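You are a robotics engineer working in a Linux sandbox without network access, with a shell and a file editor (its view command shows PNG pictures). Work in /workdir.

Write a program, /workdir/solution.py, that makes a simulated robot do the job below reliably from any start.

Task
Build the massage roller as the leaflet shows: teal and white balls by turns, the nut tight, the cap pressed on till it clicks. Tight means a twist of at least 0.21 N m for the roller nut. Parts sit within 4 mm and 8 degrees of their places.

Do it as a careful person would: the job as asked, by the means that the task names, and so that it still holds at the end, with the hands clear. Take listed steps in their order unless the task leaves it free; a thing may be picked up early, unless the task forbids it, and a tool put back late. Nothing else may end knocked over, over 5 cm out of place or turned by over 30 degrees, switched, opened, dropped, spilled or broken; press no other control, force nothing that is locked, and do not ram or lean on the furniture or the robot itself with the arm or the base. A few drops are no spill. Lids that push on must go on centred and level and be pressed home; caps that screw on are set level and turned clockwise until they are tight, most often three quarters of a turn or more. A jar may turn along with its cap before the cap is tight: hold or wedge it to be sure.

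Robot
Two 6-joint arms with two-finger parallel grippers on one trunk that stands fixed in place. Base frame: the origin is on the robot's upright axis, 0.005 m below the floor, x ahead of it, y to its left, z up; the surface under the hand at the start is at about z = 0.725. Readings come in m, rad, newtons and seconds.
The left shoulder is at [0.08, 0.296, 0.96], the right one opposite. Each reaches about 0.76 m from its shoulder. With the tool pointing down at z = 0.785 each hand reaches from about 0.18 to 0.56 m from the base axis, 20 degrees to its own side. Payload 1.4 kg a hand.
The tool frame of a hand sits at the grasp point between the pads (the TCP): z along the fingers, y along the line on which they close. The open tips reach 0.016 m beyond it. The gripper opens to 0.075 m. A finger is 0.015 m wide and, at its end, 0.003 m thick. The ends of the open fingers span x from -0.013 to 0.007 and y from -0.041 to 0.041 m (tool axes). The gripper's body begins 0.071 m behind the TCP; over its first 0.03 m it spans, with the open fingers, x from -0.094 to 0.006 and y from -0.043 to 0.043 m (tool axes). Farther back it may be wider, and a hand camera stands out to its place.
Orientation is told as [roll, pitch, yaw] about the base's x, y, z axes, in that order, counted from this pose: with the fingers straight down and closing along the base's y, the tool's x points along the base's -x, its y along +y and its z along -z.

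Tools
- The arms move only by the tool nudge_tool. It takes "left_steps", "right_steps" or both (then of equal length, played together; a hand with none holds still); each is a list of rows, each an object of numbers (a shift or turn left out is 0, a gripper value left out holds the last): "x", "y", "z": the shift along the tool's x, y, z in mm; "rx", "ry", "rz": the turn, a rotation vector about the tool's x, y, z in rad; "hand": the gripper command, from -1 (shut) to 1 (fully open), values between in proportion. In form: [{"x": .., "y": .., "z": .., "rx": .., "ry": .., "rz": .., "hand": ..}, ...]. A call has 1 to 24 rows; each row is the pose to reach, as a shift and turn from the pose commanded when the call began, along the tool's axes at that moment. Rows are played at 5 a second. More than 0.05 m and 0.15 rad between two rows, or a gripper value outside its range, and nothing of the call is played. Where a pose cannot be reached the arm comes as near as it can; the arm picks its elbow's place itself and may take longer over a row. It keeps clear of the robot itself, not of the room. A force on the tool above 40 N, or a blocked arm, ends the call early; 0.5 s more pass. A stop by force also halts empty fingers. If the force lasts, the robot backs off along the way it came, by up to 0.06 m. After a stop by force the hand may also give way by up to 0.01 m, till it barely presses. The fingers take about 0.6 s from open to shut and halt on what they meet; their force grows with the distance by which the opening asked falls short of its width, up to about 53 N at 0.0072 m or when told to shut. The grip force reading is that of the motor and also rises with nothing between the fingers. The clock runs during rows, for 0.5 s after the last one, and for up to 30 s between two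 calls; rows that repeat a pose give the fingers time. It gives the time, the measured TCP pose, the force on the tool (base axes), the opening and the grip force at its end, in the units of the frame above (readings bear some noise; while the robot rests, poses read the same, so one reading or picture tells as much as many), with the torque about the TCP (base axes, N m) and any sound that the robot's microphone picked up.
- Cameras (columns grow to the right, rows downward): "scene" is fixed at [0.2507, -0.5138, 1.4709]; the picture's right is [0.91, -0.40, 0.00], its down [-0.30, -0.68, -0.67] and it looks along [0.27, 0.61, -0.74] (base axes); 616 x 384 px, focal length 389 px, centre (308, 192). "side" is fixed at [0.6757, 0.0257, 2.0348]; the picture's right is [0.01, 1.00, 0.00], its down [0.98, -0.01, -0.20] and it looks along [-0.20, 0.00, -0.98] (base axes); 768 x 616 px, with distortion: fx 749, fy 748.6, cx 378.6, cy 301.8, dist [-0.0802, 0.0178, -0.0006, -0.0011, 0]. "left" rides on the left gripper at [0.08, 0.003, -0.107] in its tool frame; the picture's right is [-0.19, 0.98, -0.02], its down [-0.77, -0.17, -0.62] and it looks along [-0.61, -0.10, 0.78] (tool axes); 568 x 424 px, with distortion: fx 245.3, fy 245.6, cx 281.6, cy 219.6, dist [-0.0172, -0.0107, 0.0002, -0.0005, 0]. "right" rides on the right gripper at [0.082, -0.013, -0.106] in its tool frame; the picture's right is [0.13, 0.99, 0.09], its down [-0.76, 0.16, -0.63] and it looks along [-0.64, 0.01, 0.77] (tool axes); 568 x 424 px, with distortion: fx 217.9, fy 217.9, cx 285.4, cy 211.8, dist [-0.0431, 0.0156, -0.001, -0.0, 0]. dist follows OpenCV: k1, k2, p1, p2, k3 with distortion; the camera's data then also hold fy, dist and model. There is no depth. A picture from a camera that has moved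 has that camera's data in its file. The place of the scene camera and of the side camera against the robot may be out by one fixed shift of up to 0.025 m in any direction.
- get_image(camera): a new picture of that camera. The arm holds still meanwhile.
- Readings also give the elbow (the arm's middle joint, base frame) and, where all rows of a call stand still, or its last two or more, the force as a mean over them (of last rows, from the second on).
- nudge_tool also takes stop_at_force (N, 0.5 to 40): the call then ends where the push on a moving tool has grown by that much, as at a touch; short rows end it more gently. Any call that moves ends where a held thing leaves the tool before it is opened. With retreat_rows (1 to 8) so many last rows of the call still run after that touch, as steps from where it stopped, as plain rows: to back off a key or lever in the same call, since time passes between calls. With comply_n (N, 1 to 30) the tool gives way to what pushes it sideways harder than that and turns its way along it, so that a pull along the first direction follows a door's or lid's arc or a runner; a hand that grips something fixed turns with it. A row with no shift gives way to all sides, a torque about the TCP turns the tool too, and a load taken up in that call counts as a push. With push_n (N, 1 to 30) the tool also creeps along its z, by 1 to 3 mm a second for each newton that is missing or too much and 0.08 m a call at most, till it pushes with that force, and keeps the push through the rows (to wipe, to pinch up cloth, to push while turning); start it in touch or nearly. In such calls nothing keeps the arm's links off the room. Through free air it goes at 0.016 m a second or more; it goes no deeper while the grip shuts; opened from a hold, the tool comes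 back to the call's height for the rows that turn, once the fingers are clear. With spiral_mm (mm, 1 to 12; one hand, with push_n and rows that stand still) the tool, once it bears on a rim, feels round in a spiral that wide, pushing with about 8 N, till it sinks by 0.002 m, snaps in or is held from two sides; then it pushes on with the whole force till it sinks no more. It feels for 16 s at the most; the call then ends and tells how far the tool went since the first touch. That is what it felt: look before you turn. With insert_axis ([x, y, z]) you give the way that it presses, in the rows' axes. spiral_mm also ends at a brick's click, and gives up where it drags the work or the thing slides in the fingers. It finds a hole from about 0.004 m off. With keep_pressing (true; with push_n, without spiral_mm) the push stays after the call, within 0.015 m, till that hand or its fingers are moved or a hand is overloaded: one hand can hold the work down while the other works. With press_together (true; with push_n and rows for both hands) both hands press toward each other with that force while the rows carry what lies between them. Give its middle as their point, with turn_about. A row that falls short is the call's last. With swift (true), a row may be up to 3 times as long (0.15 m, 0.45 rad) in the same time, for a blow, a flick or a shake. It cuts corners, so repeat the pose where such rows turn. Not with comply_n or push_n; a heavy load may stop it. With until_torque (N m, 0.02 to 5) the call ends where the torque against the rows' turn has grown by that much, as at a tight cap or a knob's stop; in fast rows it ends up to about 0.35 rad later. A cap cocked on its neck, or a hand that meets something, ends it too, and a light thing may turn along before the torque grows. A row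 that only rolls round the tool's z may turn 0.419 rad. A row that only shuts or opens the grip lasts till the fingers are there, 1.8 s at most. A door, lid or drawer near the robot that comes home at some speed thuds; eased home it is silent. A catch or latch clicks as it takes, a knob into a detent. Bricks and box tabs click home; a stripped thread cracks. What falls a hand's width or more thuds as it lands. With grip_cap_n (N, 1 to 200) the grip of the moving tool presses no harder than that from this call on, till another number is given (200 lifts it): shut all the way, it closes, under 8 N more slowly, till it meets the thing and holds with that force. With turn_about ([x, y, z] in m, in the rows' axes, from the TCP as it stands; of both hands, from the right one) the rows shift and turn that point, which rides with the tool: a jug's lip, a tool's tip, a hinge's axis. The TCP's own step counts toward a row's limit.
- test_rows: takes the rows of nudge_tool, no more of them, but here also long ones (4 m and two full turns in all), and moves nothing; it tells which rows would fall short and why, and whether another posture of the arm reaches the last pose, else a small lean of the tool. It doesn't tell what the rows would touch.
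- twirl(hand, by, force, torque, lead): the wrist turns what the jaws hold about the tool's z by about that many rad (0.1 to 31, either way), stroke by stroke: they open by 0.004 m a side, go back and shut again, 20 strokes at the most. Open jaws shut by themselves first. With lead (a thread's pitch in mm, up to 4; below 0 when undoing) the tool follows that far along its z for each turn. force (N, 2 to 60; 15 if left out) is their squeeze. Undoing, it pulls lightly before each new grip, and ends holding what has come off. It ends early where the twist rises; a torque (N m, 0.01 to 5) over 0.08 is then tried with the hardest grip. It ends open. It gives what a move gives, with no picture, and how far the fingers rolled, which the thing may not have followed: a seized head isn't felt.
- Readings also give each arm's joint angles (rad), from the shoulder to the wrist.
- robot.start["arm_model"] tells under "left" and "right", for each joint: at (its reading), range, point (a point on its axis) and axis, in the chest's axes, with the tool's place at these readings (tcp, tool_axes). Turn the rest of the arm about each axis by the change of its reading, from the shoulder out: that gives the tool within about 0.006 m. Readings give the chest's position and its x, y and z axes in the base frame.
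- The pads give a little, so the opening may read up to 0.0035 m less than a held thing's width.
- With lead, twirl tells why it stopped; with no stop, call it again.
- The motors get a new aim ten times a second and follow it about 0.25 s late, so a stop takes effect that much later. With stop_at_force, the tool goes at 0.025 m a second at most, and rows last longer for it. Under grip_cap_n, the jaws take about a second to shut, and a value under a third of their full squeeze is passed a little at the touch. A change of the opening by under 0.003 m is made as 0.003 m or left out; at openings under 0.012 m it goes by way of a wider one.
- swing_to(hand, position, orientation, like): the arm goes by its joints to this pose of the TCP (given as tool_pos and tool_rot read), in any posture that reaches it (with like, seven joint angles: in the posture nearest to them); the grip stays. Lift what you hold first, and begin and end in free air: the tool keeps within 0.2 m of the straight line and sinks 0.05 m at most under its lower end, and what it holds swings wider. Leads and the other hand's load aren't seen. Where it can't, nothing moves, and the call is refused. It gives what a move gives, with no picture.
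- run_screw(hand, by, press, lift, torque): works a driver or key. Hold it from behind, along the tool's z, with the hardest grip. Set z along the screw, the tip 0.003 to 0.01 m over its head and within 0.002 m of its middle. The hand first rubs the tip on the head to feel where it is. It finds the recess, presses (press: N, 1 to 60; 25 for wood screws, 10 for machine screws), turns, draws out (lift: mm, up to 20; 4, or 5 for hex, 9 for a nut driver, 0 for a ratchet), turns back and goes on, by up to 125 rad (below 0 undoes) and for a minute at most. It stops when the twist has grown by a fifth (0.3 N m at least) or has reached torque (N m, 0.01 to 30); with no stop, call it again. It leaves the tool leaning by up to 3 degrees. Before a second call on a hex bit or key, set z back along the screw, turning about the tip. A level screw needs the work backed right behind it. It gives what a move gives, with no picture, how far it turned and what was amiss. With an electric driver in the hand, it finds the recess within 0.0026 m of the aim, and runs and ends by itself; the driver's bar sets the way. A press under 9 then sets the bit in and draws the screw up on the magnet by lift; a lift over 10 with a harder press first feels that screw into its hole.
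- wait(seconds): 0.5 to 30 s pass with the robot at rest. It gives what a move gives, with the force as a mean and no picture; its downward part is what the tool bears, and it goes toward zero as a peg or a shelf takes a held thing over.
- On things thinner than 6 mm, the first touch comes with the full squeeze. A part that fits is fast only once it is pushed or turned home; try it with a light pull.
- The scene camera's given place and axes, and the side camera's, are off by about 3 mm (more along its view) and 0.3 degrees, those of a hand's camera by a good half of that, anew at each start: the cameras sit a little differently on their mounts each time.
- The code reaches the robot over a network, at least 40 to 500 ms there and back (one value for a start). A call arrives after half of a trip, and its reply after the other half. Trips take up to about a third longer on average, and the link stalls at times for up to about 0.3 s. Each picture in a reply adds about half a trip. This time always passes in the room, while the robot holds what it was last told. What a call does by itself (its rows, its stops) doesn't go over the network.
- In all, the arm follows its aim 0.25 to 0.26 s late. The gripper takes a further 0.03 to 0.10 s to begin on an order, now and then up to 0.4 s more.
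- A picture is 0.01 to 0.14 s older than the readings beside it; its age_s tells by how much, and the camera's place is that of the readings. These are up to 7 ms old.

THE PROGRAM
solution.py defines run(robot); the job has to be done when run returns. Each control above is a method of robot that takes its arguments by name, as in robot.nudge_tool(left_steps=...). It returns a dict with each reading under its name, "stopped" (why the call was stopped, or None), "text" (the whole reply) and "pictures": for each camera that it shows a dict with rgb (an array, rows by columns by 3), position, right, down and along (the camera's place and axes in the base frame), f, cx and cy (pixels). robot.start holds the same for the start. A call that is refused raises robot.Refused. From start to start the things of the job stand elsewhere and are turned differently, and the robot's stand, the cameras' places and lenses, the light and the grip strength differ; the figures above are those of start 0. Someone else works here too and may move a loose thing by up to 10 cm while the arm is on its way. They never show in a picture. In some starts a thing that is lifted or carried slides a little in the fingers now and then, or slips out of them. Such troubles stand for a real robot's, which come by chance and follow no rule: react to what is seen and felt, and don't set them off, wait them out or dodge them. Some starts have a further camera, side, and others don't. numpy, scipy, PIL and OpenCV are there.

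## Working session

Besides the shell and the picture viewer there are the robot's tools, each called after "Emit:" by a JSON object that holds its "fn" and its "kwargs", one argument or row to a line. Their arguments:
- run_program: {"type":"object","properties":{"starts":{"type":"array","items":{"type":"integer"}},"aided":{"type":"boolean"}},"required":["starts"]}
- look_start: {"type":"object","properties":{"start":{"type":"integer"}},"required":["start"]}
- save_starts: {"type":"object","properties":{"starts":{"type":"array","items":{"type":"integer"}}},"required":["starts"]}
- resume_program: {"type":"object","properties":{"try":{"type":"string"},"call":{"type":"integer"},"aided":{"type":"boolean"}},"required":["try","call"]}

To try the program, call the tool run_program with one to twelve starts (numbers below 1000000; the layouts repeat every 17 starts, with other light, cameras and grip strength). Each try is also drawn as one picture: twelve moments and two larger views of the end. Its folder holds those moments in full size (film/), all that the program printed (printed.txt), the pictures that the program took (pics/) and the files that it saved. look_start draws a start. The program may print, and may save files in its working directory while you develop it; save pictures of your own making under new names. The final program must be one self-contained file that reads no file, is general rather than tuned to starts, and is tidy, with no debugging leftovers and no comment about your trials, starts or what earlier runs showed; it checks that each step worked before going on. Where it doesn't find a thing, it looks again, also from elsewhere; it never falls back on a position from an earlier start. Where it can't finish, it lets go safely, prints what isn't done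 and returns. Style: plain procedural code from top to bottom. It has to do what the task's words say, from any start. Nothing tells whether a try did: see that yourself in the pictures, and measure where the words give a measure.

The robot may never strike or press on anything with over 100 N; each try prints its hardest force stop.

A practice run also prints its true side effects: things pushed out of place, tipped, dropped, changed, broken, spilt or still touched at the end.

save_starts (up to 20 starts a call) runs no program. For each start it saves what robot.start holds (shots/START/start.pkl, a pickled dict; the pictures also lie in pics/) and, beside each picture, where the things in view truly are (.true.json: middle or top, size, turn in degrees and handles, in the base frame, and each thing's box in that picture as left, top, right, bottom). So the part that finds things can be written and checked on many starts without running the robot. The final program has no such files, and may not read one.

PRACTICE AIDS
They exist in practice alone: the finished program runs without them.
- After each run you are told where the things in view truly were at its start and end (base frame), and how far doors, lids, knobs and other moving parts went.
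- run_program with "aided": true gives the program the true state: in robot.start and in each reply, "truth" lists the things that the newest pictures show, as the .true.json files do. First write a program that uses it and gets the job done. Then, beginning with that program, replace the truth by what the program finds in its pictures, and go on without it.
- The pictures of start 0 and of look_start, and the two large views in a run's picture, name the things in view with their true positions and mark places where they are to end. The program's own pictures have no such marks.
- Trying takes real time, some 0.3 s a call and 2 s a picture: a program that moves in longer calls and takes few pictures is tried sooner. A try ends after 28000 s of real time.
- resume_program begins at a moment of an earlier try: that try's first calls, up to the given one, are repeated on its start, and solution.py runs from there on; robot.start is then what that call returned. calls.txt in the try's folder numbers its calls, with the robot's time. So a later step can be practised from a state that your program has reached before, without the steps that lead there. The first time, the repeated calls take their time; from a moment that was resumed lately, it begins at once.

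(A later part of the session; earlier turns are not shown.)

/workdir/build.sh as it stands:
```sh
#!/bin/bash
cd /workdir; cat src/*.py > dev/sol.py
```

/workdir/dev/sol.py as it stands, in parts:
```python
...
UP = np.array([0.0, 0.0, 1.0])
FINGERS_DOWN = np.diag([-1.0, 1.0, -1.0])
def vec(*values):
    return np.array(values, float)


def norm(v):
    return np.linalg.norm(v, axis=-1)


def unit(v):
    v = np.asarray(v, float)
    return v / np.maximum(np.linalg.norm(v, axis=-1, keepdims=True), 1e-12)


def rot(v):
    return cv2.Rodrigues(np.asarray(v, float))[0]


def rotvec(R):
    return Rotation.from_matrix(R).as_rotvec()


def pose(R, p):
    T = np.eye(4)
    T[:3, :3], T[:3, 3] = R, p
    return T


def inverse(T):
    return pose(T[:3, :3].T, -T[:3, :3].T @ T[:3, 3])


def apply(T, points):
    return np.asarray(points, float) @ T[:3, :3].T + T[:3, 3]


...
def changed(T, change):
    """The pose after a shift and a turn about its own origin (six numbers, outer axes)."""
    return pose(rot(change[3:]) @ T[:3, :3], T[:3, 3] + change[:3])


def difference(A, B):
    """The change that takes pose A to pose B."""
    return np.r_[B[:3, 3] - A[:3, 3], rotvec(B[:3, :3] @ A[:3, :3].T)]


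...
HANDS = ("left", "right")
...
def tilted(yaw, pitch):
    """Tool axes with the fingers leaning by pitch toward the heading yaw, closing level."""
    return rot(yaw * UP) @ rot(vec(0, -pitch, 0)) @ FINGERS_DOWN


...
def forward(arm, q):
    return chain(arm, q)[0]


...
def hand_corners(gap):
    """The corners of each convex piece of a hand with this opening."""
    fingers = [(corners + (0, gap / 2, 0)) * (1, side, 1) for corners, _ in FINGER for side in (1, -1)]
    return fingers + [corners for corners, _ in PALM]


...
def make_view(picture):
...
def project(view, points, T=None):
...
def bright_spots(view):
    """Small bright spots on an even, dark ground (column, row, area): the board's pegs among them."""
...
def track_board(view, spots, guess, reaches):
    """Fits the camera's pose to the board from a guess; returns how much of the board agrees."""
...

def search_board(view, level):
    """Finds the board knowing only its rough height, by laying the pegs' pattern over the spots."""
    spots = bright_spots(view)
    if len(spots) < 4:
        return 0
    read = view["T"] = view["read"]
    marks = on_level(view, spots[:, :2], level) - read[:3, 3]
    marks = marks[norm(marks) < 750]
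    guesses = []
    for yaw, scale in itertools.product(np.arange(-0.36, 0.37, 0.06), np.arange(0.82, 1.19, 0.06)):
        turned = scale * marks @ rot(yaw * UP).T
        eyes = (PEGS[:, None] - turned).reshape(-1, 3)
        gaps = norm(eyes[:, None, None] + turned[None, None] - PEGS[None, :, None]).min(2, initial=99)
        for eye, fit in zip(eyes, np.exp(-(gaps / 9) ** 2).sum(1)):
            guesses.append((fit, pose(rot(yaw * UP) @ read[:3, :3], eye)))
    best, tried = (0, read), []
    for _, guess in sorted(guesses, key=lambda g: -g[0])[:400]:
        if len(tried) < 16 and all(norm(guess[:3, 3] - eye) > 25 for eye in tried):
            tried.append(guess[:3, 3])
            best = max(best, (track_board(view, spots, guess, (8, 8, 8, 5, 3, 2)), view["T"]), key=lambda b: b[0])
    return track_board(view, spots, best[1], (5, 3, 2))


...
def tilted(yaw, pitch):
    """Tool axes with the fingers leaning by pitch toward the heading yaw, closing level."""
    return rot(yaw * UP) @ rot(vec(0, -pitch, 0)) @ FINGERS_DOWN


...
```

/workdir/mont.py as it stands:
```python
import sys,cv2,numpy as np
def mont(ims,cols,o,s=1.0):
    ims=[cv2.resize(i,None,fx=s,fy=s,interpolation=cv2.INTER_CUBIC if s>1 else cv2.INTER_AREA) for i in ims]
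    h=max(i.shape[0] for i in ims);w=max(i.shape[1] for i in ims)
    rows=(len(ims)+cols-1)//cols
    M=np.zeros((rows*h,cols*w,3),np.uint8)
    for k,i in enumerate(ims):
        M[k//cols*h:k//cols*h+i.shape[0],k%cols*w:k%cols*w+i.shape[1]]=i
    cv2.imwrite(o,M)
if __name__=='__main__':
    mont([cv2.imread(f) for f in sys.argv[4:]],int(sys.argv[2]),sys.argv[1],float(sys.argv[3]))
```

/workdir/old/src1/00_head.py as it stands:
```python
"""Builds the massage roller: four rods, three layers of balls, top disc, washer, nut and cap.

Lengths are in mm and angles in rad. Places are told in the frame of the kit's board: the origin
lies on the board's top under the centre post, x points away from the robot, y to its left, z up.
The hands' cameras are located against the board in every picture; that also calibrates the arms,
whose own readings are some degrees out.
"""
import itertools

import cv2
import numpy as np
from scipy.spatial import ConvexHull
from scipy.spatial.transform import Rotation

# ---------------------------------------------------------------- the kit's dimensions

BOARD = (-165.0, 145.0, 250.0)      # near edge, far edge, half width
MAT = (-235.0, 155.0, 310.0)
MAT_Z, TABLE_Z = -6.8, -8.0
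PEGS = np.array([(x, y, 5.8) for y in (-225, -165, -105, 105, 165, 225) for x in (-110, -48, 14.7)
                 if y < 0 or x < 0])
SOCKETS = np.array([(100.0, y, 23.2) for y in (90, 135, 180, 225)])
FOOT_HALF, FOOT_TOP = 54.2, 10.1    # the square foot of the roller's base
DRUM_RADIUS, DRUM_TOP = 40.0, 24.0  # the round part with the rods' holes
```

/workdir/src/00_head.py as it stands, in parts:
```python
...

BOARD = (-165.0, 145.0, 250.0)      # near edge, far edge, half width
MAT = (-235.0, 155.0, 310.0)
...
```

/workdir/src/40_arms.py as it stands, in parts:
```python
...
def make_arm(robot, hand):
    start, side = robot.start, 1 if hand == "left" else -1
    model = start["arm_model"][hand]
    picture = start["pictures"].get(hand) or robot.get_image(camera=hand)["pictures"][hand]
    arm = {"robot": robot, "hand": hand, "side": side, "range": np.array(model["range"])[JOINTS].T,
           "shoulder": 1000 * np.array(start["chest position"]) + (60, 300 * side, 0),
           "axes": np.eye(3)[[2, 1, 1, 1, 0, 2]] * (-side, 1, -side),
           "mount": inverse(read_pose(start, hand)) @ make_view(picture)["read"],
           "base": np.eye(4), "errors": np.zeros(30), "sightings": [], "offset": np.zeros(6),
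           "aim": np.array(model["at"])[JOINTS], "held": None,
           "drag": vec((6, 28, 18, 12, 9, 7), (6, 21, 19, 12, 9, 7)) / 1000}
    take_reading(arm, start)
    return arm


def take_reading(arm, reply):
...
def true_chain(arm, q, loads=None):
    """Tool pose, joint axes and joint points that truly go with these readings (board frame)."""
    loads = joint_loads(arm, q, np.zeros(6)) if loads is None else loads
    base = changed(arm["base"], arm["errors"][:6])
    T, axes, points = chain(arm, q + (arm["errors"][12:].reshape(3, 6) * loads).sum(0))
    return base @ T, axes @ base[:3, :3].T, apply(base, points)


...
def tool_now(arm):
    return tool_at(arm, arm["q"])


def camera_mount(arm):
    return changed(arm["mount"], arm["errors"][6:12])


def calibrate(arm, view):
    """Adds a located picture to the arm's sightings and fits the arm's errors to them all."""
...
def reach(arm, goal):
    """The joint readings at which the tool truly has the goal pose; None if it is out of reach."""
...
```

```bash
cd /workdir && cat > src/50_motion.py <<'E'


# ---------------------------------------------------------------- moving

def hold_here(arm):
    """Makes the place where the arm has come to rest its aim."""
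    hand, reply = arm["hand"], arm["reply"]
    arm["aim"] = arm["q"]
    T = forward(arm, arm["aim"])
    try:
        take_reading(arm, arm["robot"].swing_to(
            hand=hand, position=(T[:3, 3] / 1000).tolist(), like=list(reply[hand + "_joint angles"]),
            orientation=Rotation.from_matrix(T[:3, :3] @ FINGERS_DOWN).as_euler("xyz").tolist()))
    except arm["robot"].Refused:
        pass


def send(arm, targets, gap=None, **options):
    """Plays joint aims as rows; False if the call was stopped or fell short."""
    aims = []
    for before, q in zip([arm["aim"]] + targets, targets):
        change = difference(forward(arm, before), forward(arm, q))
        aims += list(np.linspace(before, q, int(max(norm(change[:3]) / 46, norm(change[3:]) / 0.14)) + 2)[1:])
    for first in range(0, len(aims), 24):
        batch, origin = aims[first:first + 24], inverse(forward(arm, arm["aim"]))
        changes = [difference(np.eye(4), origin @ forward(arm, q)).tolist() for q in batch]
        rows = [dict(zip(("x", "y", "z", "rx", "ry", "rz"), change)) for change in changes]
        if gap is not None:
            rows[0]["hand"] = float(gap) / 37.5 - 1
        reply = arm["robot"].nudge_tool(**{arm["hand"] + "_steps": rows}, **options)
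        take_reading(arm, reply)
        arm["aim"] = batch[-1]
        if reply["stopped"] or "out of reach" in reply["text"]:
            hold_here(arm)
            return False
    return True


def lead(arm, way):
    """How far the aim of each joint has to run ahead to move it that way against its friction."""
    return way * np.where(way < 0, *arm["drag"])


def follow(arm, path, rest=3, gap=None, free=True, **options):
    """Runs the joints along a path. From a path through free air, it learns their friction."""
    ways = np.clip(np.diff([arm["q"]] + path, axis=0) * len(path) / 0.001, -1, 1)
    aims = list(path + lead(arm, ways))
    lately = path[-1] - ([arm["q"]] + path)[-6:][0]
    arrived = send(arm, aims + aims[-1:] * rest, gap, **options)
    if arrived and free and rest >= 3:
        for j in np.nonzero((lately * ways[-1] > 0.012) & (np.abs(ways[-1]) == 1))[0]:
            way, felt = int(ways[-1, j] > 0), (arm["aim"] - arm["q"])[j] * ways[-1, j]
            arm["drag"][way, j] += 0.5 * np.clip(felt - arm["drag"][way, j], -0.01, 0.01)
    return arrived


def eased(count):
    """Shares of a way that takes count full steps, with shorter steps at both ends."""
    steps = np.r_[0.5, np.ones(max(int(count), 0)), 0.5, 0.15]
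    return np.cumsum(steps) / steps.sum()


def joint_path(arm, q0, q1):
    change = difference(forward(arm, q0), forward(arm, q1))
    count = max(norm(change[:3]) / 32, norm(change[3:]) / 0.11, np.abs(q1 - q0).max() / 0.14)
    return [q0 + share * (q1 - q0) for share in eased(count)]
E
cat > src/45_look.py <<'E'


# ---------------------------------------------------------------- looking

def mask_arms(cell, view, T):
    """Marks the pixels that the arms cover for a camera at T."""
    cube = vec(*itertools.product((-1, 1), repeat=3))
    view["free"][:] = 1
    for arm in cell["arms"]:
        tool, points = tool_now(arm), true_chain(arm, arm["q"])[2]
        own = view["camera"] == arm["hand"]
        tool = T @ inverse(camera_mount(arm)) if own else tool
        bodies = [apply(tool, corners) for corners in hand_corners(arm["gap"])]
        if not own:
            bodies.append(apply(tool @ arm["mount"], 18 * cube - 10 * UP))
            bodies += [np.vstack([a + 32 * cube, b + 32 * cube]) for a, b in zip(points[1:], points[2:])]
        for body in bodies:
            body = np.linspace(body[:, None], body, 4).reshape(-1, 3)
            body = body[unit(apply(inverse(T), body))[:, 2] > 0.3]
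            if len(body) > 2:
                cv2.fillConvexPoly(view["free"], cv2.convexHull(np.int32(project(view, body, T).round())), 0)
    view["free"] = cv2.erode(view["free"], np.ones((5, 5)))


def take_picture(cell, camera):
    return dict(make_view(cell["robot"].get_image(camera=camera)["pictures"][camera]), camera=camera)


def look(cell, arm):
    """A picture from a hand's camera with its true pose, which corrects where the hand is taken to be."""
    view = take_picture(cell, arm["hand"])
    modelled = true_chain(arm, arm["q"])[0]
    guess, new = modelled @ camera_mount(arm), len(arm["sightings"]) < 5
    mask_arms(cell, view, guess)
    score = track_board(view, bright_spots(view), guess, (8, 8, 5, 3, 2) if new else (4, 3, 2))
    if new:
        searched = dict(view)
        searched["score"] = search_board(searched)
        if searched["score"] > score:
            view, score = searched, searched["score"]
    view["score"] = score
    if score > 130:
        if not arm["sightings"]:
            board = view["read"] @ inverse(view["T"])
            arm["base"] = inverse(pose(rot(rotvec(board[:3, :3]) * UP), board[:3, 3]))
        calibrate(arm, view)
    elif new:
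        return None
    modelled = true_chain(arm, arm["q"])[0]
    guess, certainty = modelled @ camera_mount(arm), view["certainty"] / 4
    trust = np.diag(np.repeat([1.2, 0.003], 3) ** -2.0)
    view["T"] = changed(guess, np.linalg.solve(certainty + trust, certainty @ difference(guess, view["T"])))
    arm["offset"] = difference(modelled, view["T"] @ inverse(camera_mount(arm)))
    return view


def look_from_above(cell):
    """A picture from the scene camera with its true pose; None if too little of the board shows."""
    view = take_picture(cell, "scene")
    guesses = [cell["scene"]] if "scene" in cell else [
        changed(arm["base"], arm["errors"][:6]) @ view["read"] for arm in cell["arms"]]
    mask_arms(cell, view, guesses[0])
    spots = bright_spots(view)
    fits = [(track_board(view, spots, guess, (12, 12, 8, 8, 5, 3, 2)[-3 * len(guesses) - 1:]), view["T"])
            for guess in guesses]
    view["score"], view["T"] = max(fits, key=lambda fit: fit[0])
    if view["score"] < 250:
        return None
    cell["scene"] = view["T"]
    mask_arms(cell, view, view["T"])
    return view
E
cat > src/60_survey.py <<'E'


# ---------------------------------------------------------------- the survey

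# Poses of the left hand, mirrored for the right: x and y in the base frame, height, yaw, pitch.
HOME = (280, 400, 200, -0.5, 0.0)
FIRST_LOOKS = [(370, 200, 240, -0.4, 0.0), (340, 140, 250, 0.0, 0.0), (400, 260, 240, -0.7, 0.1)]
SURVEY = [(400, 270, 200, -0.9, 0.1), (450, 170, 210, 0.0, 0.2), (350, 130, 190, 0.6, 0.0),
          (270, 60, 190, -0.2, 0.0), (280, 290, 160, 0.0, 0.0), (380, 330, 150, -0.6, 0.45), HOME]


def visit(arm, place, gap=None):
    """Takes an empty hand that is above all parts to one of these poses."""
    x, y, height, yaw, pitch = place
    goal = arm["base"] @ pose(tilted(arm["side"] * yaw, pitch), (x, arm["side"] * y, 0))
    goal[2, 3] = height
    q = reach(arm, goal)
    return q is not None and follow(arm, joint_path(arm, arm["q"], q), 4, gap)


def find_board(cell):
    for arm in sorted(cell["arms"], key=lambda arm: abs(tool_now(arm)[1, 3])):
        visit(arm, FIRST_LOOKS[0], 1)
    for arm in cell["arms"]:
        for place in FIRST_LOOKS:
            visit(arm, place)
            if look(cell, arm):
                break
    return all(arm["sightings"] for arm in cell["arms"])


def survey(cell):
    views = []
    visit(cell["arms"][1], HOME)
    for arm in cell["arms"]:
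        views += [look(cell, arm) for place in SURVEY if visit(arm, place, 1)]
    return [view for view in views + [look_from_above(cell)] if view]
E
python3 - <<'E'
import re
p='/workdir/src/30_pictures.py';s=open(p).read()
s=s.replace('def search_board(view, level):','def search_board(view):').replace('spots[:, :2], level)','spots[:, :2], BOARD_LEVEL)');open(p,'w').write(s)
p='/workdir/src/00_head.py';s=open(p).read()
s=s.replace('BOARD = (-165.0','BOARD_LEVEL = 733.0                 # rough height in the base frame; the cameras find the true one\nBOARD = (-165.0');open(p,'w').write(s)
p='/workdir/src/40_arms.py';s=open(p).read()
s=s.replace('"base": np.eye(4),','"base": pose(np.eye(3), -BOARD_LEVEL * UP),\n          ');open(p,'w').write(s)
E
cat > dev/harness.py <<'E'
"""recording wrapper for development runs"""
import os;os.environ['OMP_NUM_THREADS']=os.environ['OPENBLAS_NUM_THREADS']='1'
import pickle,time,sys,re,traceback
import numpy as np,cv2
cv2.setNumThreads(1)
np.set_printoptions(suppress=True,linewidth=200,precision=2)
KNOWN=re.compile(r'^(time_s|(left|right)_|chest )')
class Rec:
    def __init__(s,robot,n=0):
        s._r=robot;s.start=robot.start;s.Refused=robot.Refused;s.n=n;s.t=0;s.f=open('log.pkl','wb');s.txt=open('dev.txt','w')
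    def note(s,*a):print('[%d %.0f]'%(s.n,s.t),*a,file=s.txt,flush=True)
    def put(s,tag,x):pickle.dump((tag,s.n,x),s.f);s.f.flush()
    def __getattr__(s,name):
        def call(**kw):
            s.n+=1
            try:r=getattr(s._r,name)(**kw)
            except s.Refused as e:s.note('REFUSED',name,e);raise
            s.t=r.get('time_s',s.t);s.put('call',(name,kw,{k:v for k,v in r.items() if k!='pictures'}))
            extra=[l for l in r['text'].split('\n') if l.strip() and not KNOWN.match(l)]
            if extra and name!='get_image':s.note('REPLY',name,' | '.join(extra)[:400])
            return r
        return call
def small(v):
    return {k:x for k,x in v.items() if k not in('rgb','grey','free')}|{'free':cv2.imencode('.png',v['free'])[1]}
def state(cell):
    return {**{k:v for k,v in cell.items() if k not in('robot','views')},'arms':[{k:v for k,v in a.items() if k!='robot'} for a in cell['arms']]}
def attach(sol,robot,n=0):
    R=Rec(robot,n);sol.note=R.note;sol.put=R.put
    def wrap(name):
        f=getattr(sol,name)
        def g(*a,**k):
            v=f(*a,**k)
            if v:v['n']=R.n;R.put('view',small(v))
            else:R.note('no view',name)
            return v
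        setattr(sol,name,g)
    wrap('look');wrap('look_from_above')
    sol.mark=lambda cell,tag='':(R.note('MARK',tag,'cpu %.0f'%time.process_time()),R.put('state',state(cell)))
    return R
def load(path):
    out=[]
    with open(path+'/log.pkl','rb') as f:
        while True:
            try: out.append(pickle.load(f))
            except Exception: return out
def full(path,v):
    v=dict(v);v['rgb']=np.float32(cv2.imread('%s/pics/%03d_%s.png'%(path,v['n'],v['camera']))[...,::-1]);v['grey']=v['rgb']@np.float32([.3,.5,.2]);v['free']=cv2.imdecode(v['free'],0);return v
def views(path):return [x for t,n,x in load(path) if t=='view']
def restore(path,n,R):
    cell=[x for t,m,x in load(path) if t=='state' and m==n][-1];cell['robot']=R
    for a in cell['arms']:a['robot']=R
    return cell
E
cat > solution.py <<'E'
import sys;sys.path.insert(0,'/workdir/dev')
import harness,sol
from sol import *
def run(robot):
    R=harness.attach(sol,robot)
    cell={'robot':R,'arms':[make_arm(R,h) for h in HANDS]}
    R.note(find_board(cell))
    V=survey(cell);R.note([v['score'] for v in V])
    for a in cell['arms']:R.note(a['drag']*1e3,a['errors'][:3],a['errors'][3:6]*1e3,a['errors'][12:]*1e3)
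    sol.mark(cell)
E
./build.sh
```

```text
(no output)
```

Emit:
{"fn": "run_program", "kwargs": {
  "starts": [3,5,10,12]
}}

```text
start 3: the program ran to its end; ended at 73 s after 36 calls; force stops 0; side effects: none; picture: runs/010_start3/film.png
truly, at the start (base frame, m): steel rod middle [0.641, 0.085, 0.775], turned 83.0 degrees; steel rod middle [0.62, 0.075, 0.775], turned 140.0 degrees; steel rod middle [0.597, 0.037, 0.775], turned -45.0 degrees; steel rod middle [0.616, -0.047, 0.775], turned 92.0 degrees; massage ball middle [0.568, 0.178, 0.727], turned 148.0 degrees; massage ball middle [0.452, -0.009, 0.735], turned -104.0 degrees; massage ball middle [0.436, -0.192, 0.735], turned 167.0 degrees; massage ball middle [0.423, -0.25, 0.735], turned -14.0 degrees; massage ball middle [0.449, 0.066, 0.735], turned 48.0 degrees; massage ball middle [0.402, -0.022, 0.735], turned -15.0 degrees; massage ball middle [0.383, -0.34, 0.735], turned -53.0 degrees; massage ball middle [0.317, 0.186, 0.727], turned -143.0 degrees; massage ball middle [0.361, -0.276, 0.735], turned 152.0 degrees; massage ball middle [0.357, -0.209, 0.735], turned -129.0 degrees; massage ball middle [0.422, -0.312, 0.735], turned -117.0 degrees; massage ball middle [0.412, 0.095, 0.735], turned -106.0 degrees
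truly, at the end (base frame, m): steel rod middle [0.641, 0.085, 0.775], turned 83.0 degrees; steel rod middle [0.62, 0.075, 0.775], turned 140.0 degrees; steel rod middle [0.597, 0.037, 0.775], turned -45.0 degrees; steel rod middle [0.616, -0.047, 0.775], turned 92.0 degrees; massage ball middle [0.568, 0.178, 0.727], turned 148.0 degrees; massage ball middle [0.452, -0.009, 0.735], turned -104.0 degrees; massage ball middle [0.436, -0.192, 0.735], turned 167.0 degrees; massage ball middle [0.423, -0.25, 0.735], turned -14.0 degrees; massage ball middle [0.449, 0.066, 0.735], turned 48.0 degrees; massage ball middle [0.402, -0.022, 0.735], turned -15.0 degrees; massage ball middle [0.383, -0.34, 0.735], turned -53.0 degrees; massage ball middle [0.317, 0.186, 0.727], turned -143.0 degrees; massage ball middle [0.361, -0.276, 0.735], turned 152.0 degrees; massage ball middle [0.357, -0.209, 0.735], turned -129.0 degrees; massage ball middle [0.422, -0.312, 0.735], turned -117.0 degrees; massage ball middle [0.412, 0.095, 0.735], turned -106.0 degrees

start 5: the program ran to its end; ended at 76 s after 36 calls; force stops 0; side effects: none; picture: runs/010_start5/film.png
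truly, at the start (base frame, m): steel rod middle [0.561, 0.125, 0.782], turned -85.0 degrees; steel rod middle [0.529, 0.107, 0.782], turned -25.0 degrees; steel rod middle [0.537, 0.055, 0.782], turned 143.0 degrees; steel rod middle [0.566, -0.006, 0.782], turned -125.0 degrees; massage ball middle [0.433, 0.216, 0.734], turned -171.0 degrees; massage ball middle [0.376, -0.392, 0.734], turned -33.0 degrees; massage ball middle [0.436, 0.03, 0.742], turned 48.0 degrees; massage ball middle [0.41, 0.104, 0.742], turned 154.0 degrees; massage ball middle [0.328, -0.236, 0.742], turned -34.0 degrees; massage ball middle [0.325, -0.053, 0.742], turned -10.0 degrees; massage ball middle [0.238, -0.219, 0.734], turned 86.0 degrees; massage ball middle [0.23, 0.185, 0.734], turned 2.0 degrees; massage ball middle [0.39, -0.215, 0.742], turned 62.0 degrees; massage ball middle [0.324, 0.063, 0.742], turned -8.0 degrees; massage ball middle [0.405, -0.262, 0.742], turned 133.0 degrees; massage ball middle [0.258, -0.14, 0.734], turned 172.0 degrees
truly, at the end (base frame, m): steel rod middle [0.561, 0.125, 0.782], turned -85.0 degrees; steel rod middle [0.529, 0.107, 0.782], turned -25.0 degrees; steel rod middle [0.537, 0.055, 0.782], turned 143.0 degrees; steel rod middle [0.566, -0.006, 0.782], turned -125.0 degrees; massage ball middle [0.433, 0.216, 0.734], turned -171.0 degrees; massage ball middle [0.376, -0.392, 0.734], turned -33.0 degrees; massage ball middle [0.436, 0.03, 0.742], turned 48.0 degrees; massage ball middle [0.41, 0.104, 0.742], turned 154.0 degrees; massage ball middle [0.328, -0.236, 0.742], turned -34.0 degrees; massage ball middle [0.325, -0.053, 0.742], turned -10.0 degrees; massage ball middle [0.238, -0.219, 0.734], turned 86.0 degrees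; massage ball middle [0.23, 0.185, 0.734], turned 2.0 degrees; massage ball middle [0.39, -0.215, 0.742], turned 62.0 degrees; massage ball middle [0.324, 0.063, 0.742], turned -8.0 degrees; massage ball middle [0.405, -0.262, 0.742], turned 133.0 degrees; massage ball middle [0.258, -0.14, 0.734], turned 172.0 degrees

start 10: the program ran to its end; ended at 86 s after 36 calls; force stops 0; side effects: none; picture: runs/010_start10/film.png
truly, at the start (base frame, m): steel rod middle [0.547, 0.199, 0.773], turned 172.0 degrees; steel rod middle [0.549, 0.166, 0.773], turned -118.0 degrees; steel rod middle [0.563, 0.103, 0.773], turned -108.0 degrees; steel rod middle [0.573, 0.055, 0.773], turned -122.0 degrees; massage ball middle [0.401, 0.233, 0.734], turned -31.0 degrees; massage ball middle [0.391, -0.221, 0.734], turned 152.0 degrees; massage ball middle [0.368, -0.183, 0.734], turned -163.0 degrees; massage ball middle [0.405, 0.163, 0.734], turned 113.0 degrees; massage ball middle [0.315, 0.192, 0.734], turned 61.0 degrees; massage ball middle [0.4, 0.104, 0.734], turned -142.0 degrees; massage ball middle [0.249, -0.204, 0.726], turned -87.0 degrees; massage ball middle [0.389, -0.134, 0.734], turned 98.0 degrees; massage ball middle [0.267, 0.147, 0.726], turned 101.0 degrees; massage ball middle [0.252, -0.116, 0.726], turned -94.0 degrees; massage ball middle [0.359, -0.101, 0.734], turned -95.0 degrees; massage ball middle [0.304, 0.027, 0.734], turned -98.0 degrees
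truly, at the end (base frame, m): steel rod middle [0.547, 0.199, 0.773], turned 172.0 degrees; steel rod middle [0.549, 0.166, 0.773], turned -118.0 degrees; steel rod middle [0.563, 0.103, 0.773], turned -108.0 degrees; steel rod middle [0.573, 0.055, 0.773], turned -122.0 degrees; massage ball middle [0.401, 0.233, 0.734], turned -31.0 degrees; massage ball middle [0.391, -0.221, 0.734], turned 152.0 degrees; massage ball middle [0.368, -0.183, 0.734], turned -163.0 degrees; massage ball middle [0.405, 0.163, 0.734], turned 113.0 degrees; massage ball middle [0.315, 0.192, 0.734], turned 61.0 degrees; massage ball middle [0.4, 0.104, 0.734], turned -142.0 degrees; massage ball middle [0.249, -0.204, 0.726], turned -87.0 degrees; massage ball middle [0.389, -0.134, 0.734], turned 98.0 degrees; massage ball middle [0.267, 0.147, 0.726], turned 101.0 degrees; massage ball middle [0.252, -0.116, 0.726], turned -94.0 degrees; massage ball middle [0.359, -0.101, 0.734], turned -95.0 degrees; massage ball middle [0.304, 0.027, 0.734], turned -98.0 degrees

start 12: the program ran to its end; ended at 66 s after 36 calls; force stops 0; side effects: none; picture: runs/010_start12/film.png
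truly, at the start (base frame, m): steel rod middle [0.628, 0.267, 0.78], turned -167.0 degrees; steel rod middle [0.618, 0.24, 0.78], turned -48.0 degrees; steel rod middle [0.614, 0.174, 0.78], turned 178.0 degrees; steel rod middle [0.617, 0.137, 0.78], turned 113.0 degrees; massage ball middle [0.515, 0.326, 0.733], turned -65.0 degrees; massage ball middle [0.474, -0.229, 0.732], turned -161.0 degrees; massage ball middle [0.466, 0.21, 0.74], turned 67.0 degrees; massage ball middle [0.464, -0.123, 0.74], turned 166.0 degrees; massage ball middle [0.401, 0.29, 0.74], turned 97.0 degrees; massage ball middle [0.361, -0.041, 0.74], turned 42.0 degrees; massage ball middle [0.319, -0.207, 0.732], turned -157.0 degrees; massage ball middle [0.442, -0.014, 0.74], turned -133.0 degrees; massage ball middle [0.462, 0.165, 0.74], turned -99.0 degrees; massage ball middle [0.304, -0.057, 0.732], turned -51.0 degrees; massage ball middle [0.38, 0.161, 0.74], turned -11.0 degrees; massage ball middle [0.41, 0.229, 0.74], turned 17.0 degrees
truly, at the end (base frame, m): steel rod middle [0.628, 0.267, 0.78], turned -167.0 degrees; steel rod middle [0.618, 0.24, 0.78], turned -48.0 degrees; steel rod middle [0.614, 0.174, 0.78], turned 178.0 degrees; steel rod middle [0.617, 0.137, 0.78], turned 113.0 degrees; massage ball middle [0.515, 0.326, 0.733], turned -65.0 degrees; massage ball middle [0.474, -0.229, 0.732], turned -161.0 degrees; massage ball middle [0.466, 0.21, 0.74], turned 67.0 degrees; massage ball middle [0.464, -0.123, 0.74], turned 166.0 degrees; massage ball middle [0.401, 0.29, 0.74], turned 97.0 degrees; massage ball middle [0.361, -0.041, 0.74], turned 42.0 degrees; massage ball middle [0.319, -0.207, 0.732], turned -157.0 degrees; massage ball middle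 [0.442, -0.014, 0.74], turned -133.0 degrees; massage ball middle [0.462, 0.165, 0.74], turned -99.0 degrees; massage ball middle [0.304, -0.057, 0.732], turned -51.0 degrees; massage ball middle [0.38, 0.161, 0.74], turned -11.0 degrees; massage ball middle [0.41, 0.229, 0.74], turned 17.0 degrees
```

```bash
cd /workdir; cat runs/010_start*/dev.txt; ls runs/010_start3 runs/010_start3/pics | head -40 | tr '\n' ' '; cat > dev/t15.py <<'E'
from viz import *
import harness as H
p='runs/010_start3';ims=[]
for v in H.views(p):
    v=H.full(p,v);im=np.uint8(v['rgb'][...,::-1]).copy();cv2.drawContours(im,cv2.findContours(1-v['free'],cv2.RETR_LIST,1)[0],-1,(0,0,255),2);ims.append(im[::-1,::-1] if v['camera']!='scene' else im)
mont(ims[:1]+ims[2:],4,'v/a.png',.5)
E
python3 dev/t15.py
```

```text
[1 3] REPLY nudge_tool right joints allow a turn about the tool's z of: [2.269, -1.92]
[2 6] REPLY nudge_tool left joints allow a turn about the tool's z of: [1.92, -2.269]
[3 9] REPLY nudge_tool left joints allow a turn about the tool's z of: [2.094, -2.269]
[5 13] REPLY nudge_tool right joints allow a turn about the tool's z of: [2.269, -1.92]
[6 13] True
[7 18] REPLY nudge_tool right joints allow a turn about the tool's z of: [3.142, -1.047]
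[8 21] REPLY nudge_tool left joints allow a turn about the tool's z of: [1.222, -2.967]
[10 27] REPLY nudge_tool left joints allow a turn about the tool's z of: [2.443, -1.745]
[12 32] REPLY nudge_tool left joints allow a turn about the tool's z of: [3.142, -1.047]
[14 37] REPLY nudge_tool left joints allow a turn about the tool's z of: [2.793, -1.396]
[16 42] REPLY nudge_tool left joints allow a turn about the tool's z of: [2.269, -2.094]
[18 47] REPLY nudge_tool left joints allow a turn about the tool's z of: [1.222, -2.967]
[20 51] REPLY nudge_tool left joints allow a turn about the tool's z of: [1.222, -3.142]
[22 55] REPLY nudge_tool right joints allow a turn about the tool's z of: [2.967, -1.222]
[24 60] REPLY nudge_tool right joints allow a turn about the tool's z of: [1.745, -2.443]
[26 65] REPLY nudge_tool right joints allow a turn about the tool's z of: [1.047, -3.316]
[28 70] REPLY nudge_tool right joints allow a turn about the tool's z of: [1.396, -2.793]
[30 76] REPLY nudge_tool right joints allow a turn about the tool's z of: [2.269, -2.094]
[32 80] REPLY nudge_tool right joints allow a turn about the tool's z of: [2.967, -1.222]
[34 84] REPLY nudge_tool right joints allow a turn about the tool's z of: [3.142, -1.047]
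[36 84] [np.float64(467.0), np.float64(242.0), np.float64(317.0), np.float64(529.0), np.float64(278.0), np.float64(337.0), np.float64(349.0), np.float64(422.0), np.float64(279.0), np.float64(289.0), np.float64(498.0), np.float64(376.0), np.float64(432.0), np.float64(353.0), np.float64(253.0)]
[36 84] [[ 3.61 15.87 18.33 11.3  14.52  8.91]
 [ 7.96 18.4  11.3   7.58  9.76 11.63]] [ 5.11 38.17 -3.47] [  1.1  -23.86 -85.36] [ 21.42  11.22 -13.44   5.86   5.76 103.95   0.     0.31   3.11   5.77   0.93  -0.01   2.76   0.76   0.25   0.89   2.54   0.73]
[36 84] [[ 4.31 16.48 14.24 13.41 12.77  7.48]
 [ 5.69 15.01 11.33  9.68 12.55 10.05]] [18.4  20.64  7.  ] [  0.14 -13.24  57.32] [-67.54   3.62 -14.54  72.78  25.48  -8.46   0.     0.49   1.57   5.75   3.15  -0.02   2.11   0.93  -0.18   0.44   1.7    0.56]
[36 84] MARK  cpu 8
[1 3] REPLY nudge_tool left joints allow a turn about the tool's z of: [1.92, -2.269]
[2 6] REPLY nudge_tool right joints allow a turn about the tool's z of: [2.094, -2.094]
[3 8] REPLY nudge_tool left joints allow a turn about the tool's z of: [1.92, -2.269]
[5 10] REPLY nudge_tool right joints allow a turn about the tool's z of: [2.269, -2.094]
[6 10] True
[7 14] REPLY nudge_tool right joints allow a turn about the tool's z of: [2.967, -1.396]
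[8 17] REPLY nudge_tool left joints allow a turn about the tool's z of: [1.222, -2.967]
[10 22] REPLY nudge_tool left joints allow a turn about the tool's z of: [2.443, -1.745]
[12 25] REPLY nudge_tool left joints allow a turn about the tool's z of: [3.316, -0.873]
[14 30] REPLY nudge_tool left joints allow a turn about the tool's z of: [2.793, -1.396]
[16 34] REPLY nudge_tool left joints allow a turn about the tool's z of: [2.269, -2.094]
[18 37] REPLY nudge_tool left joints allow a turn about the tool's z of: [1.396, -2.967]
[20 40] REPLY nudge_tool left joints allow a turn about the tool's z of: [1.222, -3.142]
[22 43] REPLY nudge_tool right joints allow a turn about the tool's z of: [2.967, -1.222]
[24 47] REPLY nudge_tool right joints allow a turn about the tool's z of: [1.745, -2.443]
[26 51] REPLY nudge_tool right joints allow a turn about the tool's z of: [0.873, -3.316]
[28 55] REPLY nudge_tool right joints allow a turn about the tool's z of: [1.396, -2.618]
[30 59] REPLY nudge_tool right joints allow a turn about the tool's z of: [1.92, -2.269]
[32 63] REPLY nudge_tool right joints allow a turn about the tool's z of: [2.793, -1.396]
[34 66] REPLY nudge_tool right joints allow a turn about the tool's z of: [2.967, -1.396]
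[36 66] [np.float64(430.0), np.float64(451.0), np.float64(472.0), np.float64(423.0), np.float64(333.0), np.float64(437.0), np.float64(296.0), np.float64(393.0), np.float64(363.0), np.float64(314.0), np.float64(448.0), np.float64(318.0), np.float64(449.0), np.float64(329.0), np.float64(607.0)]
[36 66] [[ 6.27 17.05 22.73 15.39 12.41  9.23]
 [ 7.17 19.3  14.71 11.63 10.97 11.96]] [18.78  1.54 -2.79] [  3.12 -20.45 -25.44] [-54.82  15.   -15.79  13.21 -33.57 -31.82   0.    -0.25   5.13   5.52   1.5   -0.01   2.93   0.55   0.55   1.62   2.83   0.61]
[36 66] [[ 6.82 16.41 18.51 11.82 11.66 12.73]
 [ 4.17 19.3  11.41 12.3  11.3  10.22]] [-13.23 -52.88 -26.65] [-3.11 -5.29 -7.94] [ 72.42 -10.4  -18.09 -66.45 -32.55  70.86   0.     0.56   2.75   2.67   0.61  -0.     2.42  -0.43  -0.54   0.38   2.35   1.04]
[36 66] MARK  cpu 8
[1 3] REPLY nudge_tool left joints allow a turn about the tool's z of: [1.92, -2.269]
[2 6] REPLY nudge_tool right joints allow a turn about the tool's z of: [2.269, -1.92]
[3 8] REPLY nudge_tool left joints allow a turn about the tool's z of: [2.094, -2.094]
[5 11] REPLY nudge_tool right joints allow a turn about the tool's z of: [2.269, -1.92]
[6 11] True
[7 16] REPLY nudge_tool right joints allow a turn about the tool's z of: [2.967, -1.222]
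[8 18] REPLY nudge_tool left joints allow a turn about the tool's z of: [1.222, -2.967]
[10 23] REPLY nudge_tool left joints allow a turn about the tool's z of: [2.443, -1.745]
[12 27] REPLY nudge_tool left joints allow a turn about the tool's z of: [3.316, -0.873]
[14 32] REPLY nudge_tool left joints allow a turn about the tool's z of: [2.793, -1.396]
[16 36] REPLY nudge_tool left joints allow a turn about the tool's z of: [2.269, -2.094]
[18 40] REPLY nudge_tool left joints allow a turn about the tool's z of: [1.222, -2.967]
[20 44] REPLY nudge_tool left joints allow a turn about the tool's z of: [1.222, -3.142]
[22 47] REPLY nudge_tool right joints allow a turn about the tool's z of: [2.967, -1.222]
[24 52] REPLY nudge_tool right joints allow a turn about the tool's z of: [1.745, -2.443]
[26 56] REPLY nudge_tool right joints allow a turn about the tool's z of: [0.873, -3.316]
[28 61] REPLY nudge_tool right joints allow a turn about the tool's z of: [1.396, -2.793]
[30 65] REPLY nudge_tool right joints allow a turn about the tool's z of: [2.094, -2.269]
[32 69] REPLY nudge_tool right joints allow a turn about the tool's z of: [2.967, -1.396]
[34 72] REPLY nudge_tool right joints allow a turn about the tool's z of: [2.967, -1.222]
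[36 72] no view look_from_above
[36 72] [np.float64(345.0), np.float64(245.0), np.float64(265.0), np.float64(422.0), np.float64(327.0), np.float64(374.0), np.float64(331.0), np.float64(361.0), np.float64(305.0), np.float64(356.0), np.float64(409.0), np.float64(342.0), np.float64(339.0), np.float64(342.0)]
[36 72] [[10.02 18.13 19.69 15.86 15.6  10.65]
 [ 5.12 18.72 13.48  9.6  12.08  6.47]] [22.43 12.84  7.96] [  4.01 -17.5  -81.02] [-49.58   5.1    7.32  50.28 -10.98  30.53   0.    -0.12   2.56   1.07   0.37   0.02   2.42   0.51   0.69   1.13   2.23   0.17]
[36 72] [[ 8.56 14.1  21.08 13.13  8.32 12.59]
 [ 5.78 20.6  11.91 10.06 10.89 11.12]] [  6.15 -14.29  -7.66] [  0.87 -12.79  19.3 ] [ -0.32   3.82 -13.86  -3.43 -16.86  17.45   0.     0.51   1.47   6.11   1.13  -0.01   2.51   0.1   -0.8   -0.07   2.81   0.44]
[36 72] MARK  cpu 8
[1 3] REPLY nudge_tool right joints allow a turn about the tool's z of: [2.269, -1.92]
[2 6] REPLY nudge_tool left joints allow a turn about the tool's z of: [2.094, -2.094]
[3 9] REPLY nudge_tool left joints allow a turn about the tool's z of: [2.094, -2.094]
[5 12] REPLY nudge_tool right joints allow a turn about the tool's z of: [2.269, -1.92]
[6 12] True
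[7 16] REPLY nudge_tool right joints allow a turn about the tool's z of: [3.142, -1.222]
[8 20] REPLY nudge_tool left joints allow a turn about the tool's z of: [1.222, -2.967]
[10 24] REPLY nudge_tool left joints allow a turn about the tool's z of: [2.443, -1.745]
[12 29] REPLY nudge_tool left joints allow a turn about the tool's z of: [3.142, -1.047]
[14 33] REPLY nudge_tool left joints allow a turn about the tool's z of: [2.618, -1.571]
[16 38] REPLY nudge_tool left joints allow a turn about the tool's z of: [2.094, -2.094]
[18 42] REPLY nudge_tool left joints allow a turn about the tool's z of: [1.222, -2.967]
[20 45] REPLY nudge_tool left joints allow a turn about the tool's z of: [1.222, -2.967]
[22 49] REPLY nudge_tool right joints allow a turn about the tool's z of: [2.967, -1.222]
[24 54] REPLY nudge_tool right joints allow a turn about the tool's z of: [1.745, -2.443]
[26 58] REPLY nudge_tool right joints allow a turn about the tool's z of: [1.047, -3.142]
[28 63] REPLY nudge_tool right joints allow a turn about the tool's z of: [1.571, -2.618]
[30 68] REPLY nudge_tool right joints allow a turn about the tool's z of: [2.094, -2.094]
[32 72] REPLY nudge_tool right joints allow a turn about the tool's z of: [2.967, -1.222]
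[34 75] REPLY nudge_tool right joints allow a turn about the tool's z of: [2.967, -1.222]
[36 75] [np.float64(410.0), np.float64(292.0), np.float64(322.0), np.float64(494.0), np.float64(353.0), np.float64(429.0), np.float64(394.0), np.float64(432.0), np.float64(345.0), np.float64(426.0), np.float64(537.0), np.float64(439.0), np.float64(415.0), np.float64(412.0), np.float64(634.0)]
[36 75] [[ 6.01 18.25 14.94  9.96 10.1   7.26]
 [ 8.64 15.07 12.43 10.4  10.07  7.04]] [-3.28  5.97 -4.03] [  0.04 -15.91  -2.8 ] [ 15.8   -2.48   2.18 -36.03  21.66  18.54   0.     0.89   0.92   5.94   0.47   0.02   2.07   1.14   0.77   1.99   1.99   0.23]
[36 75] [[ 8.69 16.73 21.63  8.61 10.55  8.13]
 [ 9.38 14.68 13.61  8.75 12.03 10.37]] [ 1.74  9.27 -5.11] [  1.38 -21.23   1.84] [ -9.99  13.28  -9.76 -26.7   18.49 -11.28   0.     0.25   1.91   7.83   1.57   0.     2.8   -0.    -0.13   0.92   2.53   0.93]
[36 75] MARK  cpu 8
runs/010_start3: calls.txt dev.txt film film.png log.pkl pics printed.txt solution.py  runs/010_start3/pics: 000_left.json 000_left.png 000_right.json 000_right.png 000_scene.json 000_scene.png 000_side.json 000_side.png 005_left.json 005_left.png 008_right.json 008_right.png 012_left.json 012_left.png 014_left.json 014_left.png 017_left.json 017_left.png 019_left.json 019_left.png 022_left.json 022_left.png 024_left.json 024_left.png 027_left.json 027_left.png 029_right.json 029_right.png 032_right.json [ WARN:0@0.185] global loadsave.cpp:275 findDecoder imread_('runs/010_start3/pics/004_left.png'): can't open/read file: check file path/integrity
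Traceback (most recent call last):
  File "/workdir/dev/t15.py", line 5, in <module>
    v=H.full(p,v);im=np.uint8(v['rgb'][...,::-1]).copy();cv2.drawContours(im,cv2.findContours(1-v['free'],cv2.RETR_LIST,1)[0],-1,(0,0,255),2);ims.append(im[::-1,::-1] if v['camera']!='scene' else im)
  File "/workdir/dev/harness.py", line 47, in full
    v=dict(v);v['rgb']=np.float32(cv2.imread('%s/pics/%03d_%s.png'%(path,v['n'],v['camera']))[...,::-1]);v['grey']=v['rgb']@np.float32([.3,.5,.2]);v['free']=cv2.imdecode(v['free'],0);return v
                                  ~~~~~~~~~~~~~~~~~~~~~~~~~~~~~~~~~~~~~~~~~~~~~~~~~~~~~~~~~~~^^^^^^^^^^
TypeError: 'NoneType' object is not subscriptable
```

View /workdir/v/a.png

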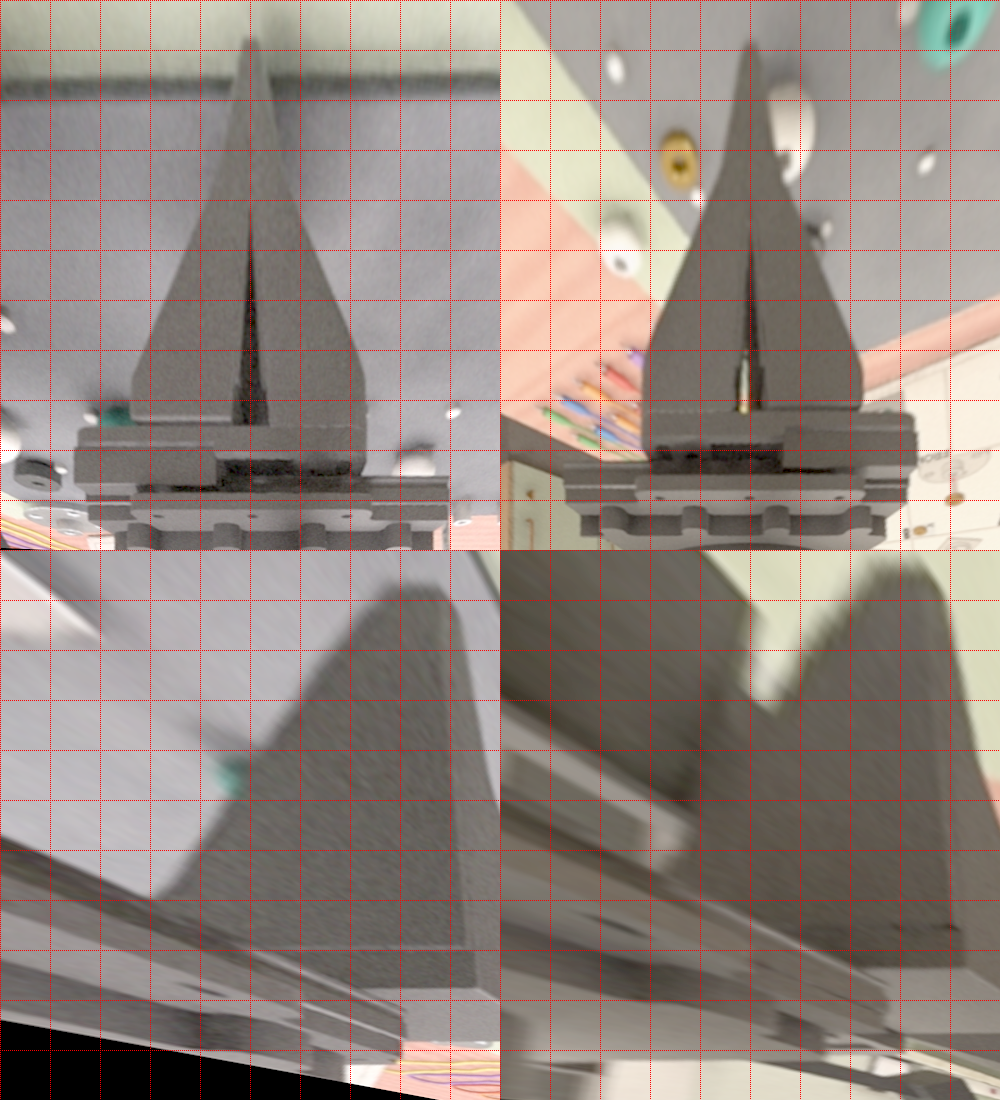

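```bash
cd /workdir && python3 - <<'E'
p='/workdir/dev/harness.py';s=open(p).read()
s=s.replace("|(left|right)_|chest )","|(left|right)_|chest |(left|right) joints allow)")
s=s.replace("cv2.imread('%s/pics/%03d_%s.png'%(path,v['n'],v['camera']))","cv2.imread(v['file'])")
s=s.replace("def views(path):return [x for t,n,x in load(path) if t=='view']","""def views(path):
    import glob
    L=load(path);N=[n for t,n,x in L if t=='call' and x[0]=='get_image'];F=sorted(glob.glob(path+'/pics/*.png'),key=lambda f:int(os.path.basename(f).split('_')[0]))
    F=dict(zip(N,F[-len(N):]));return [dict(x,file=F[n]) for t,n,x in L if t=='view']""")
s=s.replace("def full(path,v):","def full(v):")
open(p,'w').write(s)
E
sed -i 's/H.full(p,v)/H.full(v)/' dev/t15.py; python3 dev/t15.py; tail -3 runs/010_start3/calls.txt
```

```text
34 72.2 s nudge_tool
35 72.4 s get_image
36 72.8 s get_image
```

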